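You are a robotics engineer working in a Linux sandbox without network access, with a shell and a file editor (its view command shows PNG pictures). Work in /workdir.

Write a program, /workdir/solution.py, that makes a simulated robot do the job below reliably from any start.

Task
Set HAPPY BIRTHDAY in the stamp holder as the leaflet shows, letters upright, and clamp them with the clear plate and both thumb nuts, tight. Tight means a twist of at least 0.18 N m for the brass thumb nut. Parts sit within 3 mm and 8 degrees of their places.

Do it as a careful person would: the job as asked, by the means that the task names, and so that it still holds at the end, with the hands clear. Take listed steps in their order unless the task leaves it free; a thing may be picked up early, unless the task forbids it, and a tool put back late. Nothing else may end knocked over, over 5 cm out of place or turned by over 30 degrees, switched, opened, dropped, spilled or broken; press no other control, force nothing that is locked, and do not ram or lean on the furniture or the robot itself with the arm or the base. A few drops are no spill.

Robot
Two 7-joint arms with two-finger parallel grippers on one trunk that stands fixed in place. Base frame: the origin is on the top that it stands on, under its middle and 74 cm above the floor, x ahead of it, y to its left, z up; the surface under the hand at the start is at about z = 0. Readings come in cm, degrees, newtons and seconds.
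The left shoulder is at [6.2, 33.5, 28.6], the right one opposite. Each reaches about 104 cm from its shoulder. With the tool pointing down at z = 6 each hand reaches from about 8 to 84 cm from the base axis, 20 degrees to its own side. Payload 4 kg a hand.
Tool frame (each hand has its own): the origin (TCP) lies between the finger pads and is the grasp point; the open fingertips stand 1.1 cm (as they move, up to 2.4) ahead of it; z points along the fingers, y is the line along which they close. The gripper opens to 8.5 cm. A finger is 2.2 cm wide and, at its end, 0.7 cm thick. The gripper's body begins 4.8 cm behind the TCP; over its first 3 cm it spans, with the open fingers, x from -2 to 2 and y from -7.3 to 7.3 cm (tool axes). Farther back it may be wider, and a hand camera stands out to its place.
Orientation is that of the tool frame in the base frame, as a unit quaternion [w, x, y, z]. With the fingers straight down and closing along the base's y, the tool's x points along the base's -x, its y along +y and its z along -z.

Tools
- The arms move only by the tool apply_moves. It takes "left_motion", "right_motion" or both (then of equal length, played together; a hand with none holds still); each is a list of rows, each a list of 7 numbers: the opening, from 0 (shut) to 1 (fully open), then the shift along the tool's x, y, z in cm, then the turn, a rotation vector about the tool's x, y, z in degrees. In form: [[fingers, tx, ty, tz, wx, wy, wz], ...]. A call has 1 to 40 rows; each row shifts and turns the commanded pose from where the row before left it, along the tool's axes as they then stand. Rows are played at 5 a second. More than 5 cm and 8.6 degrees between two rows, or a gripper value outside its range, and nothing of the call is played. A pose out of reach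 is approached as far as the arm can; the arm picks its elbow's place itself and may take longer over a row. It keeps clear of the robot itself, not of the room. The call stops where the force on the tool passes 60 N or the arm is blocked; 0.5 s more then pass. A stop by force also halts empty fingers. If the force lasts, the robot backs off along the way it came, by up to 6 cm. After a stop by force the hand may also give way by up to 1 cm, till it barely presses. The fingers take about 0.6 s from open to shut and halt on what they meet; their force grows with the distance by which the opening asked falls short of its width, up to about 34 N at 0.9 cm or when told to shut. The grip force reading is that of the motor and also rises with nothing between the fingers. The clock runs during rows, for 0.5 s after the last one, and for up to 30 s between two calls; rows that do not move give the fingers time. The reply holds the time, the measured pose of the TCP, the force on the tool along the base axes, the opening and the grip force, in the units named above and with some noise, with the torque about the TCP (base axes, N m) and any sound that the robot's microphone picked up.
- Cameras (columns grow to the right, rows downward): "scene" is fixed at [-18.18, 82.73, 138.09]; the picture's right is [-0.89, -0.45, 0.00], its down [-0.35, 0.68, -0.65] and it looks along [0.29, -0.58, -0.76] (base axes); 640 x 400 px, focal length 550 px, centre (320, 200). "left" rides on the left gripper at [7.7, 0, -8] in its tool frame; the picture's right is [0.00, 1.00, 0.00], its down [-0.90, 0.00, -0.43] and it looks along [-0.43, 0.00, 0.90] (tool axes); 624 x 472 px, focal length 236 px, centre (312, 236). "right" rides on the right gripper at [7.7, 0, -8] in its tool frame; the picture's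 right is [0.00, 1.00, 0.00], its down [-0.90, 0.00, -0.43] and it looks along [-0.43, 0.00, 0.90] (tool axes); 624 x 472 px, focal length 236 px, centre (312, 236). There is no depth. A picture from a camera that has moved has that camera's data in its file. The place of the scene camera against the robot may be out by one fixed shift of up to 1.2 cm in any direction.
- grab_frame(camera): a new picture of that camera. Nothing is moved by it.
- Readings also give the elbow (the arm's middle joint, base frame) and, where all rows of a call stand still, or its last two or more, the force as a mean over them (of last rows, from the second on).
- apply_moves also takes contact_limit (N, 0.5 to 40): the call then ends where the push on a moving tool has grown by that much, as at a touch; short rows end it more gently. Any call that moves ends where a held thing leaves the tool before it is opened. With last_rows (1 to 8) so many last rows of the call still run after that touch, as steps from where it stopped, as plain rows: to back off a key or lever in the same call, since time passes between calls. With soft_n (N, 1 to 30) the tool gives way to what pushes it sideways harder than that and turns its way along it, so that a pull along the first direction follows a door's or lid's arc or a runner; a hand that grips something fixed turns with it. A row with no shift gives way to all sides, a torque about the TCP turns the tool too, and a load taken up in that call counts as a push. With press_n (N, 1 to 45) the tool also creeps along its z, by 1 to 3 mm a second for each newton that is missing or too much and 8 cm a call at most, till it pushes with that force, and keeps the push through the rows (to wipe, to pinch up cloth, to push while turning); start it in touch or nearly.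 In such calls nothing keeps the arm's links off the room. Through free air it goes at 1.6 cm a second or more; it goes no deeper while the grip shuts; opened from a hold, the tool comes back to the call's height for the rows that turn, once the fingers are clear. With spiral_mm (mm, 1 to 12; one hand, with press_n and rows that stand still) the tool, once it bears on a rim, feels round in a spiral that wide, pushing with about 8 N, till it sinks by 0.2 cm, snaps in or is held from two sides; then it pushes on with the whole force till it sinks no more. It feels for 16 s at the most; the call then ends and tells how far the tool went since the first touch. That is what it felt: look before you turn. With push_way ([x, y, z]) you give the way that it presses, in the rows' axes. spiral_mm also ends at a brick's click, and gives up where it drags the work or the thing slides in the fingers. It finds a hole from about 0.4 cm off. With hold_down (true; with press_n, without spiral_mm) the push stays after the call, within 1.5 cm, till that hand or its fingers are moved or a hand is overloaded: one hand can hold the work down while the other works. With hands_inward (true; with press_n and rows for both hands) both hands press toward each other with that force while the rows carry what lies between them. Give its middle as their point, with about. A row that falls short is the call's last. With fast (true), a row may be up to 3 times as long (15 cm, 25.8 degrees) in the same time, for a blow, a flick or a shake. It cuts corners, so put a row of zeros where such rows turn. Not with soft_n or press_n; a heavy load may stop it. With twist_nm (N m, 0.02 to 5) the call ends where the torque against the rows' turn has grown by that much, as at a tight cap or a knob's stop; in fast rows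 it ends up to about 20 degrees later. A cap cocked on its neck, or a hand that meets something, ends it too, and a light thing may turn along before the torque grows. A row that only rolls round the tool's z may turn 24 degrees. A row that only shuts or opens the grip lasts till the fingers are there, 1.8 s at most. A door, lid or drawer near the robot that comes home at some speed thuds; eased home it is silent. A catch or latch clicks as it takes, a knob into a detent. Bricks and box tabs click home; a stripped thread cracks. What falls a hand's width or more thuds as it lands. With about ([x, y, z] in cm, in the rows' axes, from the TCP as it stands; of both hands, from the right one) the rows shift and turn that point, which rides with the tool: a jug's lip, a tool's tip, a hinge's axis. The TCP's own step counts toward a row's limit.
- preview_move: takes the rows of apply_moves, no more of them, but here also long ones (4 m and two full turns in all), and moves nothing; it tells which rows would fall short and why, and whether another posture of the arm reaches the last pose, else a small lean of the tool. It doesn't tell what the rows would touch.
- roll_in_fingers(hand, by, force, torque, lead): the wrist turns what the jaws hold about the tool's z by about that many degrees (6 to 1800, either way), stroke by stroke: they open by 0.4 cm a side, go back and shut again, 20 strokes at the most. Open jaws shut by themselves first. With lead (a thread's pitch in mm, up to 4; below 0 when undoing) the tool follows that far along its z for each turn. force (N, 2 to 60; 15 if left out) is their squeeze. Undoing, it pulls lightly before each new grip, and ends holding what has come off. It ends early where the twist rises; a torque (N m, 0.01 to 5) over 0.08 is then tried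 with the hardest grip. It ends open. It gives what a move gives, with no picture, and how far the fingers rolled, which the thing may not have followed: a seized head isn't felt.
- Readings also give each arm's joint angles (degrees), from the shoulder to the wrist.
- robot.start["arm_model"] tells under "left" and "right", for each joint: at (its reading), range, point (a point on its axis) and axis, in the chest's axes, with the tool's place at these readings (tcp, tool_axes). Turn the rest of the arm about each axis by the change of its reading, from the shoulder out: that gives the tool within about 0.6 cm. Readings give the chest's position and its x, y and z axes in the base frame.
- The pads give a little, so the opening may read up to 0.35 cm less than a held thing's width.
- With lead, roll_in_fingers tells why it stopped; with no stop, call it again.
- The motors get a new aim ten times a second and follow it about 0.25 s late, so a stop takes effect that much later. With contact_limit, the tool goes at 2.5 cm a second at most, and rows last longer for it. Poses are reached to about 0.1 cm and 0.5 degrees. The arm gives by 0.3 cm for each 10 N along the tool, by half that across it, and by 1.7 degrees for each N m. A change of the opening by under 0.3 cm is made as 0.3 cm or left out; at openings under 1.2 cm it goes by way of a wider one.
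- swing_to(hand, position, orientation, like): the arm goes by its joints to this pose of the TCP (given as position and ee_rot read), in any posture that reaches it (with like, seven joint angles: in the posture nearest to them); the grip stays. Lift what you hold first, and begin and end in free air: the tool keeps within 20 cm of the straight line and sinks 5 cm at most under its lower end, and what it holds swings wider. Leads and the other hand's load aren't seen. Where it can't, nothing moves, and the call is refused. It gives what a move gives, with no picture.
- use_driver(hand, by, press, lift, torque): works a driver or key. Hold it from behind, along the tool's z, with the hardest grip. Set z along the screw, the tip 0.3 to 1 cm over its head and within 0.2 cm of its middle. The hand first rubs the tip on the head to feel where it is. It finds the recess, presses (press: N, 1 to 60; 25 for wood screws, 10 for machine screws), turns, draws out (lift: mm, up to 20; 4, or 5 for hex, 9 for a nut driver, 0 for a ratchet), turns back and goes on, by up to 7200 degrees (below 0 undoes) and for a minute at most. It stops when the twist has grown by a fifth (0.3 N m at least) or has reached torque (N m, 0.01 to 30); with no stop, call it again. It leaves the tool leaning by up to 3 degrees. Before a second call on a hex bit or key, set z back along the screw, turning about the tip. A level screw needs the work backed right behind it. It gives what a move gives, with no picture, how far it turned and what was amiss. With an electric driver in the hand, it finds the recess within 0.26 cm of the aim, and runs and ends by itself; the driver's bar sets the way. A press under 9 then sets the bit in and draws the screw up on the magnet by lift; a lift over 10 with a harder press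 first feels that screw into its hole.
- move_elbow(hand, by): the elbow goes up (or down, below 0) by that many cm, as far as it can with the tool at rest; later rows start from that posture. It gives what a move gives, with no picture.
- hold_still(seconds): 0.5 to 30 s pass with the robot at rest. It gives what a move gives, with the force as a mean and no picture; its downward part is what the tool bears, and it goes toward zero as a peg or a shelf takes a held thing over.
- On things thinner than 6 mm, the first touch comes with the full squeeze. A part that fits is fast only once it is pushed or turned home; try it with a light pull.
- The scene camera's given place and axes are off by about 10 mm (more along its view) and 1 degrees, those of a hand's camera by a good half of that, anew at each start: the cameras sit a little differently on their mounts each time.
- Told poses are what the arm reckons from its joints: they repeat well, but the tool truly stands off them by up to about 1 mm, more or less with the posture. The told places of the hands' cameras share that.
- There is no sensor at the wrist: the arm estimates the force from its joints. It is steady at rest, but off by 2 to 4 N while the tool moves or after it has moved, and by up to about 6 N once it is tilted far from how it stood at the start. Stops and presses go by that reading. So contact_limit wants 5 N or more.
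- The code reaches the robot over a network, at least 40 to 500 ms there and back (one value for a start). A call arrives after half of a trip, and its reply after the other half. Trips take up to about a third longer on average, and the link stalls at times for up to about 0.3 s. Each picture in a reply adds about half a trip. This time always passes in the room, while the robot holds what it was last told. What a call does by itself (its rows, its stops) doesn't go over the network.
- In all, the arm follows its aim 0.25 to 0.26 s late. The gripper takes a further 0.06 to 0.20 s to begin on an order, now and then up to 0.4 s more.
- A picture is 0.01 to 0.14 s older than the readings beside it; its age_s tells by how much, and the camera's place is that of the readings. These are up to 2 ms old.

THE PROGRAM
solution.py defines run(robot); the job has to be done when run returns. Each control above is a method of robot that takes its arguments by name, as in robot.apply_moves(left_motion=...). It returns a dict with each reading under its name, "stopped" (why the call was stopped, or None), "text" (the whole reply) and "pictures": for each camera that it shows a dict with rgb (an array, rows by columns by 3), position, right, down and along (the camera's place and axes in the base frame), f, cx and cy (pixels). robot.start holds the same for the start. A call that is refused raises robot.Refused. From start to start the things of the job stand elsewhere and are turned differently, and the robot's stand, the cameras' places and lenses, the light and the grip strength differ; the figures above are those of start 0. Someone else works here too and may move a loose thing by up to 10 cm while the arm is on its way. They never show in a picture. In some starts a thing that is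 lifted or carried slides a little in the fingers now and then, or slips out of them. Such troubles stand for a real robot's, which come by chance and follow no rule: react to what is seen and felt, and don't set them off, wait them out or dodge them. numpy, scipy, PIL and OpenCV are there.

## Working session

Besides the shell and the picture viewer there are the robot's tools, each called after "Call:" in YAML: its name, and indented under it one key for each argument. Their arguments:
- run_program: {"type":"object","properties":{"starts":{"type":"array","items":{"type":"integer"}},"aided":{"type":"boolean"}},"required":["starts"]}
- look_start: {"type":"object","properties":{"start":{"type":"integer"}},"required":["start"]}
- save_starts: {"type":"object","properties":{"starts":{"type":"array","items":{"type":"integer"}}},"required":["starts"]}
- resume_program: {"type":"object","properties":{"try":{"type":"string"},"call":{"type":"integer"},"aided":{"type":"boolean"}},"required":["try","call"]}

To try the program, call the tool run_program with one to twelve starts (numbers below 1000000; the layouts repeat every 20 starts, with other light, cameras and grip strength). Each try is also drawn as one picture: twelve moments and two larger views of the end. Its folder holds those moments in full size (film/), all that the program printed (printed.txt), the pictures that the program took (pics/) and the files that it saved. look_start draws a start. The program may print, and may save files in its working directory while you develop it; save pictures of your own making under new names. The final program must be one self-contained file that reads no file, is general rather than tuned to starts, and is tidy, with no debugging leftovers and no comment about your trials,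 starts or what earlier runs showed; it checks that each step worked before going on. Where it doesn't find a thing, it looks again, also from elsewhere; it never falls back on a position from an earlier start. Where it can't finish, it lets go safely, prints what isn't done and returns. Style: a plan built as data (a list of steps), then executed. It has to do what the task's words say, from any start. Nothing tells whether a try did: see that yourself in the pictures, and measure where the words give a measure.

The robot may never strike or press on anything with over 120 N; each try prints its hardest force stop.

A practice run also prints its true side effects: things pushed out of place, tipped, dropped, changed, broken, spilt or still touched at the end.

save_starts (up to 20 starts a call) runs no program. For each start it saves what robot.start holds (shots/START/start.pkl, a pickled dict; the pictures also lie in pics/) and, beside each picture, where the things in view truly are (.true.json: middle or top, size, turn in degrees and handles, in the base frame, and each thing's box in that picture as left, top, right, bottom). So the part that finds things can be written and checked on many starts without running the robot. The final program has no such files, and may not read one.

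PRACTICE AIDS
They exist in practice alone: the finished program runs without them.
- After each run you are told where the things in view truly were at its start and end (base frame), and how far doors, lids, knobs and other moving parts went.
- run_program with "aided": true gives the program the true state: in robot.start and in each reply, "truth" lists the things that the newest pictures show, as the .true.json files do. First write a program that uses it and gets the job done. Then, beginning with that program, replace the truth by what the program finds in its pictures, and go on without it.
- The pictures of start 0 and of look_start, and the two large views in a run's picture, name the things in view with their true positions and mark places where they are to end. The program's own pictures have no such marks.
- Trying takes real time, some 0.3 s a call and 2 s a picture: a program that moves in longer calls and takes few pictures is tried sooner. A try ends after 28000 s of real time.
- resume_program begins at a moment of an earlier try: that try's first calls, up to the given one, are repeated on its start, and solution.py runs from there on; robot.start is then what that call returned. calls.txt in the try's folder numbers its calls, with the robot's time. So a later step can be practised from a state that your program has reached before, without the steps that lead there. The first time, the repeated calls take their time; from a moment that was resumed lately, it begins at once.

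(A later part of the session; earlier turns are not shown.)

View /workdir/pics/tmp.png

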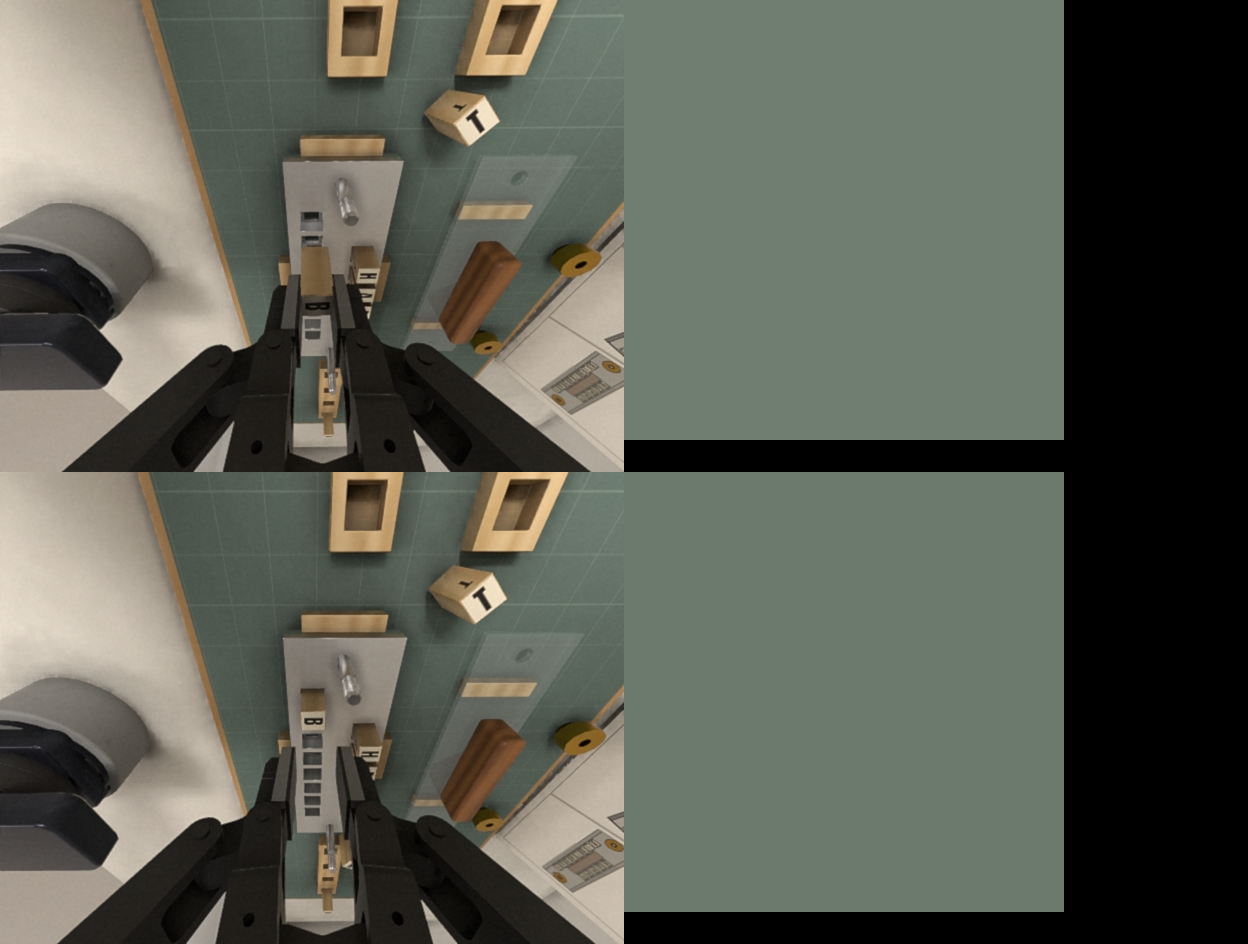

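```bash
cd /workdir && wc -l src/*.py && cat src/g_job.py
```

```text
  251 src/a_geom.py
  184 src/b_view.py
   95 src/c_holder.py
  112 src/d1_labels.py
   82 src/d2_parts.py
  122 src/d3_fallen.py
  184 src/d4_bench.py
  216 src/e_arm.py
  162 src/f_plan.py
  526 src/g_job.py
 1934 total


# ---------------------------------------------------------------- the job

STROKE = 200.0                                     # how far the wrist turns a nut with one grip


class Job:
    """The steps of the job. Each raises Trouble when it did not work out, and may then be tried again."""

    def __init__(self, robot):
        self.arms = Arms(robot)
        self.bench = self.planner = None
        self.holder = {}           # the holder as each arm reckons it
        self.load = None           # the way of the thing that is in a hand
        self.parked = set()
        self.turns = {STUD_Y: 0.0, -STUD_Y: 0.0}          # how far the nut on each stud has been turned

    # ---- moving about

    def travel(self, hand, goal, gap=None, without=None):
        self.park(OTHER[hand])
        self.parked.discard(hand)
        path = self.planner.route(hand, self.arms.aim[hand], goal, without)
        self.arms.go(hand, *path, goal, gap=gap, **({} if self.load else BRISK))

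    def park(self, hand):
        if hand not in self.parked:
            rest = Aim(self.bench.holder.out([17, SIDE[hand] * 38, 13]), -SIDE[hand] * 70)
            self.arms.go(hand, *self.planner.route(hand, self.arms.aim[hand], rest), **BRISK)
            if self.arms.elbow(hand, self.arms.joints(hand))[1] > 15:
                self.arms.raise_elbow(hand)
            self.parked.add(hand)

    def carried(self, view):
        return Thing(self.load.thing.name, view.tool @ self.load.held).boxes if self.load else []

    def look(self, hand):
        view = self.arms.look(hand)
        return view, self.bench.notice(view)

    def look_from(self, hand, aim):
        """A picture from a pose, or None if the arm can't go there."""
        if self.planner.effort(hand, aim) == np.inf or room(aim, FULL_GAP, self.bench.obstacles()) < 0.5:
            return None
        self.park(OTHER[hand])
        if not self.arms.can_follow(hand, self.planner.route(hand, self.arms.aim[hand], aim)):
            return None
        self.travel(hand, aim, gap=FULL_GAP)
        return self.look(hand)[0]

    # ---- finding things

    def find_holder(self):
        arms = self.arms
        arms.raise_elbow("right")
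        arms.go("right", Aim(np.array([40.0, -32.0, 21.0]), 70.0), **BRISK)
        for place, yaw in (((35, 2, 26), -150), ((35, 12, 28), -90), ((30, -4, 30), -130)):
            aim = Aim(np.array(place, float), yaw)
            arms.go("left", aim, aim, **BRISK)
            holder, score = spot_holder(arms.look("left"), (28, 0, HOLDER_TOP), (14, 20), np.arange(-40, 41, 4.0))
            if score > 0.5:
                self.bench = Bench(holder)
                self.planner = Planner(arms, self.bench)
                arms.elbow_bound = holder.p[1] - ELBOW_WIDTH
                return
        raise Trouble("the holder is not in sight")

    def calibrate(self, hand):
        """Look at the holder from all round, to learn how the camera truly sits on the hand."""
        arms, holder, side = self.arms, self.bench.holder, SIDE[hand]
        outward, views = azimuth(holder.p - arms.shoulder[hand]), []
        self.park(OTHER[hand])
        for twist, lean, height, back in ((-80, 0, 12, 3), (-40, 0, 9.5, 0), (-30, 18, 14, -2), (30, -22, 11, 3),
                                          (90, 0, 11, 3)):
            aims = [Aim(holder.p + height * UP - back * turn("z", outward + side * twist)[:, 0],
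                        outward + side * twist, tilt) for tilt in (lean, -lean, 0)]
            aim = next((aim for aim in aims if arms.strain(hand, aim) < 0.6), None)
            if aim is not None and arms.can_follow(hand, [aim]):
                self.travel(hand, aim, gap=FULL_GAP)
                views.append(arms.look(hand))
        arms.mount[hand], self.holder[hand] = calibrate(views, holder)
        self.bench.holder = self.holder[hand]

    def survey(self, hand, x=12.0, ys=(4, 13, 22, 31, 40), twist=-90.0):
        """Look over one half of the board."""
        views = []
        for y in ys:
            p = self.bench.holder.out([x, SIDE[hand] * y, 13.0])
            outward = azimuth(p - self.arms.shoulder[hand])
            view = self.look_from(hand, Aim(p, outward + np.clip(SIDE[hand] * twist - outward, -95, 95)))
            if view is not None:
                views.append(view)
                if not any(thing.name == PLATE for thing in self.bench.things):
                    self.bench.notice_plate(view)
        self.bench.notice_fallen(views)

    def find(self, name):
        """The loose things of a name. If none is known, look again from elsewhere, and stand up fallen pegs."""
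        rounds = [(12.0, (2, 12, 22, 32, 41), -90.0), (18.0, (44, 33, 22, 11, 0), 90.0), (2.0, (0, 11, 22, 33, 44), 0.0)]
        searches = [(hand, *stops) for stops in rounds for hand in sorted(HANDS, key=lambda h: h in self.parked)]
        for _ in range(len(searches) + 8):
            if self.bench.named(name):
                return self.bench.named(name)
            if name in GLYPHS and self.bench.named(FALLEN):
                self.stand_up(self.bench.named(FALLEN)[-1])
            elif searches:
                self.survey(*searches.pop(0))
        raise Trouble(f"no {name} is in sight")

    def inspect(self, place):
        """Look at a place from near and from several sides. Gives the fallen peg that lies there, or None."""
        hand = min(HANDS, key=lambda hand: np.linalg.norm(place - self.arms.shoulder[hand]))
        outward, views = azimuth(place - self.arms.shoulder[hand]), []
        yaws = outward + SIDE[hand] * np.array([-80, 0, 80])
        for yaw in yaws if abs(yaws[0] - self.arms.aim[hand].yaw) < 80 else yaws[::-1]:
            ahead, left = turn("z", yaw)[:, :2].T
            for forth, aside in ((0, 0), (-4, 0), (0, 5), (0, -5), (-4, 5), (-4, -5), (-8, 0), (-12, 0), (0, 9), (0, -9)):
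                view = self.look_from(hand, Aim(place + forth * ahead + aside * left, yaw).at_height(12.0))
                if view is not None:
                    views.append(view)
                    break

        def near():
            return [peg for peg in self.bench.named(FALLEN) if np.linalg.norm(middle_of(peg.frame) - place) < 3]

        self.bench.forget(near())
        self.bench.notice_fallen(views)
        return next(iter(near()), None)

    # ---- carrying

    def hover(self, aim):
        return aim.raised(3.4 + 0.07 * max(aim.lean, 0))

    def holding(self):
        return self.load is not None and abs(self.arms.gap(self.load.hand) - self.load.width) < 0.3

    def take(self, way):
        """Go to a thing, make sure that it is still there, grip it and lift it."""
        arms, hand, thing, planner = self.arms, way.hand, way.thing, self.planner
        self.park(OTHER[hand])
        there = planner.route(hand, arms.aim[hand], self.hover(way.pick), thing)
        onward = planner.route(hand, way.pick, way.place, thing)
        planner.shunned += [(hand, way.pick), (hand, way.place)]
        if not arms.can_follow(hand, [*there, way.pick, *onward]):
            raise Trouble("the arm can't follow the planned path")
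        self.travel(hand, self.hover(way.pick), gap=way.gap, without=thing)
        del planner.shunned[-1]
        if not self.still_there(thing, *self.look(hand)):
            self.bench.forget([thing])
            del planner.shunned[-1]
            raise Trouble(f"the {thing.name} is no longer where it was seen")
        aim = Aim.of(thing.frame @ way.held.inverse(), way.pick.yaw)
        if aim.differs(way.pick, 0.7, 8) or room(aim, way.gap, self.bench.obstacles(thing)) < 0:
            raise Trouble(f"the {thing.name} or its neighbours have been moved")
        if not arms.move(hand, aim.at_height(arms.aim[hand].p[2]), aim, stride=1.0, contact_limit=9):
            raise Trouble(f"the fingers met something on the way down to the {thing.name}")
        offset = arms.tool(hand).into(aim.p) * (1, 0, 1)
        self.bench.forget([thing])
        if abs(arms.grip(hand, 0.0) - way.width) > 0.3:
            arms.grip(hand, way.gap)
            arms.go(hand, self.hover(aim), stride=1.5)
            self.look(hand)
            raise Trouble(f"the fingers did not close on the {thing.name}")
        self.load = replace(way, held=way.held.shifted(offset))
        arms.go(hand, aim.raised(2.0), stride=1.0, contact_limit=20)
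        del planner.shunned[-1]

    def still_there(self, thing, view, shown):
        if thing.name == FALLEN:
            share, area = Shadow(view, self.bench, middle_of(thing.frame)).agreement(thing.frame)
            return share > 0.4 or area < 1.0
        if thing.name == PLATE:
            thing.frame, share = fit_plate(view, thing.frame, (0.3, 0.3, 0.001, 0.001, 0.001, 2), (6, 4, 2, 1.5),
                                           self.bench.standing(thing))
            return share > 0.6
        return thing in shown

    def bring(self, goal, height):
        """Carry the load to some height over its goal, and see there how it sits in the fingers."""
        way = self.load
        self.travel(way.hand, self.aim_at(goal).raised(height))
        view = self.arms.look(way.hand)
        if not self.holding():
            raise Trouble(f"the {way.thing.name} has slipped out of the fingers")
        self.load = replace(way, held=refit_held(view, way))
        self.bench.notice(view, self.carried(view))
        return view

    def aim_at(self, goal):
        return Aim.of(goal @ self.load.held.inverse(), self.load.place.yaw)

    def lower(self, aim, slowly):
        """Go down to a pose, slowly over the last stretch, until the load bears. Gives the height that is left."""
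        hand = self.load.hand
        heights = np.linspace(slowly, -0.35, round((slowly + 0.35) / 0.25) + 1)
        self.arms.move(hand, aim.at_height(self.arms.aim[hand].p[2]), *map(aim.raised, heights),
                       stride=0.8, contact_limit=7)
        if not self.holding():
            raise Trouble(f"the {self.load.thing.name} has slipped out of the fingers")
        return self.arms.tool(hand).p[2] - aim.p[2]

    def seat(self, goal, depth):
        """Lower the load into or onto its place, feeling for the way if it catches. Tells whether it is home."""
        hand, aim, slack = self.load.hand, self.aim_at(goal), min(depth / 2, 0.6)
        if room(aim, self.load.width, self.bench.obstacles()) < -0.1:
            return False
        for yaw in (0.0, 0.6):
            if self.lower(replace(aim, yaw=aim.yaw + yaw), depth + 0.25) > slack:
                self.arms.feel(hand)
            if self.arms.tool(hand).p[2] - aim.p[2] < slack:
                return True
            self.arms.go(hand, self.arms.aim[hand].at_height(aim.p[2] + depth + 1.2), stride=1.0)
        return False

    def release(self):
        """Open the fingers and draw them up."""
        way, self.load = self.load, None
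        self.arms.grip(way.hand, way.gap)
        aim = self.arms.aim[way.hand]
        self.arms.go(way.hand, aim.raised(1.0), aim.raised(2.0), self.hover(aim), self.hover(aim), stride=2.0)

    def put_down(self):
        """Put the load down at its goal on the open board, and look how it stands."""
        way = self.load
        self.bring(way.goal, 3.0)
        aim = self.aim_at(way.goal)
        if room(aim, way.gap, self.bench.obstacles()) < -0.3 or self.lower(aim, 0.75) > 1.0:
            raise Trouble(f"there is no room to put the {way.thing.name} down")
        self.release()
        if way.goal.tilt > 45 or way.thing.name == PLATE:
            self.bench.loose.append(Thing(way.thing.name, way.goal))
        elif not any(np.linalg.norm(thing.frame.p - way.goal.p) < 1.5 for thing in self.look(way.hand)[1]):
            self.inspect(middle_of(way.goal))

    def way_aside(self, thing):
        """A way to a free spot that turns a peg so that it can be taken by its front and back."""
        return self.planner.upright(self.planner.picks(thing), (0, 25, -25, 50, -50))

    def make_room(self, thing):
        """When no grasp will do: move the nearest peg that stands in the way, and report the trouble."""
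        def distance(peg):
            return np.linalg.norm(peg.frame.p - thing.boxes[0].frame.p)

        pegs = [peg for peg in self.bench.loose if peg is not thing and peg.name in TEXT and distance(peg) < 9]
        way = next(filter(None, map(self.way_aside, sorted(pegs, key=distance))), None)
        if way is not None:
            self.take(way)
            self.put_down()
        raise Trouble(f"there was no room to grasp the {thing.name}")

    def set_aside(self, thing):
        self.take(self.way_aside(thing) or self.make_room(thing))
        self.put_down()

    def stand_up(self, peg):
        """One move toward standing a fallen peg up: if it leans or is hemmed in, it is first laid down in the open."""
        peg = self.inspect(middle_of(peg.frame))
        if peg is not None:
            picks = self.planner.picks(peg)
            way = self.planner.upright(picks, most=2.6) if abs(peg.frame.tilt - 90) < 0.1 else None
            self.take(way or self.planner.laid_down(picks) or self.make_room(peg))
            self.put_down()

    def clear_holder(self):
        """Take away what has fallen onto the holder."""
        for thing in [thing for thing in self.bench.loose if thing.name != PLATE and self.bench.on_holder(thing)]:
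            (self.stand_up if thing.name == FALLEN else self.set_aside)(thing)

    def recover(self):
        """After trouble: get the hands clear, and put down what is still held or look where it has fallen."""
        arms, way = self.arms, self.load
        for hand in HANDS:
            if arms.aim[hand].p[2] < TRAVEL_HEIGHT - 5:
                arms.go(hand, arms.aim[hand].at_height(TRAVEL_HEIGHT - 3), stride=1.5)
        if self.holding():
            back = replace(way, goal=way.pick.frame @ way.held, place=way.pick)
            picks = [replace(way, pick=arms.aim[way.hand].at_height(TRAVEL_HEIGHT), cost=0.0)]
            way.thing.frame = picks[0].pick.frame @ way.held
            if way.thing.name == PLATE:
                self.load = back
            else:
                plan = self.planner.laid_down if way.goal.tilt > 45 else self.planner.upright
                self.load = plan(picks) or back
            self.put_down()
        elif way is not None:
            self.load = None
            self.inspect(arms.aim[way.hand].at_height(self.bench.board + 1).p)

    # ---- the letters

    def in_holder(self, hand, x, y, z, yaw=0.0):
        return self.holder[hand] @ level([x, y, z], yaw)

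    def follow_holder(self, view):
        """Measure the holder anew, since it has a little play and the arm's errors vary with its posture."""
        others = [box for thing in self.bench.things for box in thing.boxes] + self.carried(view)
        holder = refit_holder(view, self.holder[view.hand], others)
        if holder is not None:
            self.bench.holder = self.holder[view.hand] = holder

    def seated(self, hand, slot, yaw=0.0):
        return self.in_holder(hand, slot.x, slot.y, PEG_SIZE[2] - SLOT_DEPTH, yaw)

    def best_way(self, things, goals):
        ways = [self.planner.best(self.planner.picks(thing), goals) for thing in things]
        return min(filter(None, ways), key=lambda way: way.cost, default=None)

    def way_to_slot(self, slot):
        """A way for a peg into its slot. A peg that stands awkwardly is first moved to where it doesn't."""
        goals = [self.seated("left", slot, yaw) for yaw in ((0, 180) if slot.letter == "I" else (0,))]
        for most in (1.8, 3.0, np.inf):
            pegs = self.find(slot.letter)
            way = self.best_way(pegs, goals)
            if way is not None and way.cost < most:
                return way
            self.set_aside(pegs[0])
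        raise Trouble(f"no grasp brings the {slot.letter} into its slot")

    def set_letter(self, slot):
        if slot not in self.bench.placed:
            self.clear_holder()
            way = self.way_to_slot(slot)
            self.take(way)
            yaw = 180.0 * (abs(wrap(way.goal.yaw - self.bench.holder.yaw)) > 90)
            self.follow_holder(self.bring(self.seated(way.hand, slot, yaw), 4.6))
            goal = self.seated(way.hand, slot, yaw)
            if not self.seat(goal, SLOT_DEPTH - RUBBER_SIZE[2]):
                raise Trouble(f"the {slot.letter} does not go into its slot")
            self.bench.placed[slot] = Thing(slot.letter, goal)
            self.release()
            if not self.letter_faults(way.hand, [slot]):
                return
        self.mend_letter(slot)

    def letter_faults(self, hand, slots):
        """What a new picture shows to be wrong in each of some slots: "missing", "wrong" or "proud"."""
        view, faults = self.arms.look(hand), {}
        self.follow_holder(view)
        for slot in slots:
            home = self.seated(hand, slot)
            readings = [read_label(view, home.shifted(height * UP)) for height in (0, 0.5, 1.0)]
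            letter, frame, misfit = min(readings, key=lambda reading: reading[2])
            turned = abs(wrap(frame.yaw - home.yaw))
            if misfit > 0.45:
                faults[slot] = "missing"
            elif letter != slot.letter or (min(turned, 180 - turned) if letter in "HI" else turned) > 8:
                faults[slot] = "wrong"
            elif np.linalg.norm(view.hit(view.project(frame.p), home.p[2]) - home.p) > 0.19:
                faults[slot] = "proud"
        return faults

    def mend_letter(self, slot):
        """Look into a slot from near. A peg that stands proud is pressed home, a wrong one is taken out."""
        arms, hand = self.arms, HANDS[int(slot.y < 0)]
        home = self.seated(hand, slot)
        over = Aim(home.p + 5.0 * UP, self.bench.holder.yaw - 90 * SIDE[hand])
        self.travel(hand, over, gap=FULL_GAP / 2)
        faults = self.letter_faults(hand, [slot])
        if faults.get(slot) == "proud":
            arms.grip(hand, 0.0)
            arms.move(hand, over.at_height(home.p[2] + fingertip(0.0) - 0.4), stride=0.25, contact_limit=12)
            arms.go(hand, over, stride=2.0)
            arms.grip(hand, FULL_GAP / 2)
            faults = self.letter_faults(hand, [slot])
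        if faults:
            del self.bench.placed[slot]
            self.inspect(home.p - PEG_SIZE[2] / 2 * UP)
            raise Trouble(f"the peg in the slot for {slot.letter} was {faults[slot]}")

    def check_letters(self):
        """Read the whole text once more, and mend what has been disturbed."""
        for slot in SLOTS:
            if slot not in self.bench.placed:
                self.set_letter(slot)
        self.clear_holder()
        for hand in sorted(HANDS, key=lambda hand: hand in self.parked):
            over = Aim(self.bench.holder.out([0, 1.5 * SIDE[hand], 8.0]), self.bench.holder.yaw - 90 * SIDE[hand])
            self.travel(hand, over, gap=FULL_GAP)
            for slot in self.letter_faults(hand, [slot for slot in SLOTS if HANDS[int(slot.y < 0)] == hand]):
                self.mend_letter(slot)

    # ---- the plate and the nuts

    def plate_home(self, hand, yaw=0.0):
        return self.in_holder(hand, 0, 0, PEG_SIZE[2] - SLOT_DEPTH + PLATE_SIZE[2], yaw)

    def lay_plate(self):
        if PLATE in self.bench.placed:
            return
        plates = self.find(PLATE)
        way = self.best_way(plates, [self.plate_home("left", yaw) for yaw in (0, 180)]) or self.make_room(plates[0])
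        self.take(way)
        yaw = 180.0 * (abs(wrap(way.goal.yaw - self.bench.holder.yaw)) > 90)
        self.bring(way.thing.frame, 3.0)
        self.follow_holder(self.bring(self.plate_home(way.hand, yaw), 3.2))
        goal = self.plate_home(way.hand, yaw)
        if not self.seat(goal, STUD_HEIGHT - PEG_SIZE[2] + SLOT_DEPTH):
            raise Trouble("the plate does not go over the studs")
        self.bench.placed[PLATE] = Thing(PLATE, goal)
        self.release()

    def on_stud(self, hand, stud, bottom, yaw=0.0):
        return self.in_holder(hand, 0, stud, bottom + NUT_HEIGHT, yaw)

    def start_nut(self, stud):
        """Put a nut over a stud, down to where the thread takes."""
        bottom, nuts = STUD_HEIGHT - NUT_SLIP, self.find(NUT)
        goals = [self.on_stud("left", stud, bottom, yaw) for yaw in range(0, 360, 30)]
        way = self.best_way(nuts, goals) or self.make_room(nuts[0])
        self.take(way)
        yaw = way.goal.yaw - self.bench.holder.yaw
        self.follow_holder(self.bring(self.on_stud(way.hand, stud, bottom, yaw), 2.5))
        goal = self.on_stud(way.hand, stud, bottom, yaw)
        if not self.seat(goal, NUT_SLIP):
            raise Trouble("the nut does not go over the stud")
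        self.bench.placed[stud], self.turns[stud] = Thing(NUT, goal), 0.0
        self.release()

    def see_nut(self, hand, stud):
        """Check in a picture that the nut on a stud is as far down as its count of turns says."""
        view = self.arms.look(hand)
        self.follow_holder(view)
        fits = [fit_nut(view, self.on_stud(hand, stud, bottom), (0.05, 0.05, 0.5), bore=False)
                for bottom in np.arange(STUD_HEIGHT - 1.8, STUD_HEIGHT + 0.1, 0.3)]
        frame, share = max(fits, key=lambda fit: fit[1])
        turns = (self.on_stud(hand, stud, STUD_HEIGHT - NUT_SLIP).p[2] - frame.p[2]) / THREAD_LEAD
        print("seen %.2f %.1f %.1f" % (share, turns, self.turns[stud]), end="; ")
        if share < 0.5 and self.turns[stud] < 1:
            del self.bench.placed[stud]
            raise Trouble("there is no nut on the stud")
        if share > 0.5 and turns < self.turns[stud] - 2.5:
            self.turns[stud] = max(turns, 0.0)
            raise Trouble("the nut has not followed the fingers")

    def turn_nut(self, stud, turns, torque=SNUG):
        """Turn a nut until it has made so many turns in all or takes the torque. Tells whether it took it."""
        if stud not in self.bench.placed:
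            self.start_nut(stud)
        arms, place = self.arms, self.bench.placed[stud].frame.p
        hand = min(HANDS, key=lambda hand: abs(np.linalg.norm(place - arms.shoulder[hand]) - 45))
        over = Aim(place, azimuth(place - arms.shoulder[hand]) + STROKE / 2).at_height(TRAVEL_HEIGHT - 1)
        self.travel(hand, over, gap=2 * NUT_RADIUS + 1.4)
        self.see_nut(hand, stud)
        nut = self.on_stud(hand, stud, STUD_HEIGHT - NUT_SLIP - THREAD_LEAD * min(self.turns[stud], NUT_TURNS))
        aim = replace(over, p=nut.p + (fingertip(2 * NUT_RADIUS) - 1.25) * UP)
        arms.go(hand, aim.at_height(over.p[2]), aim, stride=0.8, contact_limit=9)
        taken = False
        while not taken and self.turns[stud] < turns - 0.05:
            arms.go(hand, replace(aim, p=arms.aim[hand].p), **BRISK)
            angle, taken = arms.screw(hand, min(STROKE, 360 * (turns - self.turns[stud])), torque)
            self.turns[stud] += max(angle, 5.0) / 360
        arms.go(hand, arms.aim[hand].at_height(over.p[2]), stride=1.5)
        self.see_nut(hand, stud)
        return taken

    def tighten_nut(self, stud, torque):
        if not self.turn_nut(stud, max(self.turns[stud], NUT_TURNS) + 1, torque):
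            raise Trouble("the nut does not take the torque")
        if self.turns[stud] < NUT_TURNS - 2:
            raise Trouble("the nut sticks high over the plate")

    def check_plate(self):
        """See that the plate lies flat on the pegs, under both nuts."""
        hand = min(HANDS, key=lambda hand: hand in self.parked)
        home = self.plate_home(hand)
        self.travel(hand, Aim(home.p, self.bench.holder.yaw - 90 * SIDE[hand]).at_height(TRAVEL_HEIGHT + 2), gap=FULL_GAP)
        self.arms.look(hand)

    def withdraw(self):
        for hand in HANDS:
            self.park(hand)


# ---------------------------------------------------------------- the plan

@dataclass(frozen=True)
class Step:
    title: str
    action: object
    arguments: tuple = ()
    tries: int = 8


PLAN = [
    Step("find the holder", Job.find_holder, tries=2),
    *[step for hand in HANDS for step in (
        Step(f"set the {hand} camera right", Job.calibrate, (hand,), tries=3),
        Step(f"look over the {hand} half of the board", Job.survey, (hand,), tries=3))],
    *[Step(f"set letter {k + 1}, {slot.letter}", Job.set_letter, (slot,)) for k, slot in enumerate(SLOTS)],
    Step("check the text", Job.check_letters),
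    Step("lay the plate over the studs", Job.lay_plate),
    # The studs stand beyond the pegs, so one nut alone would lever the plate off the other stud.
    Step("start the left nut", Job.turn_nut, (STUD_Y, NUT_TURNS / 2)),
    Step("run the right nut down to just over the plate", Job.turn_nut, (-STUD_Y, NUT_TURNS - 0.5)),
    Step("run the left nut down onto the plate", Job.tighten_nut, (STUD_Y, SNUG)),
    Step("tighten the right nut", Job.tighten_nut, (-STUD_Y, TIGHT)),
    Step("tighten the left nut", Job.tighten_nut, (STUD_Y, TIGHT)),
    Step("try the right nut again", Job.tighten_nut, (-STUD_Y, TIGHT)),
    Step("check the plate", Job.check_plate, tries=2),
    Step("take the hands clear", Job.withdraw, tries=2)]


def attempt(robot, title, action, *arguments):
    try:
        action(*arguments)
    except (Trouble, robot.Refused) as trouble:
        print(f"{title}: {trouble}")
        return False
    return True


def run(robot):
    job = Job(robot)
    for number, step in enumerate(PLAN):
        for _ in range(step.tries):
            if attempt(robot, step.title, step.action, job, *step.arguments):
                break
            any(attempt(robot, "getting clear", job.recover) for _ in range(3))
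        else:
            if job.bench is not None:
                attempt(robot, "taking the hands clear", job.withdraw)
            print("Not done:", "; ".join(later.title for later in PLAN[number:]))
            return
    print("HAPPY BIRTHDAY is set and clamped.")
```

```bash
cd /workdir; cat build.sh dev.sh
```

```text
#!/bin/bash
cd /workdir; cat src/*.py $@ > solution.py; python3 -c "import solution"
#!/bin/bash
# ./dev.sh [stop title prefix] [run dir] [call]   build with the logging wrapper
cd /workdir; cat src/*.py dev_proxy.py > solution.py
[ -n "$1" ] && echo "STOP_AT = '$1'" >> solution.py
[ -n "$2" ] && python3 - >> solution.py <<PY
import pickle,base64
print("STATE = %r" % base64.b64encode(pickle.load(open("runs/$2/meta.pkl","rb"))["states"][$3]).decode())
PY
python3 -c "import solution"
```

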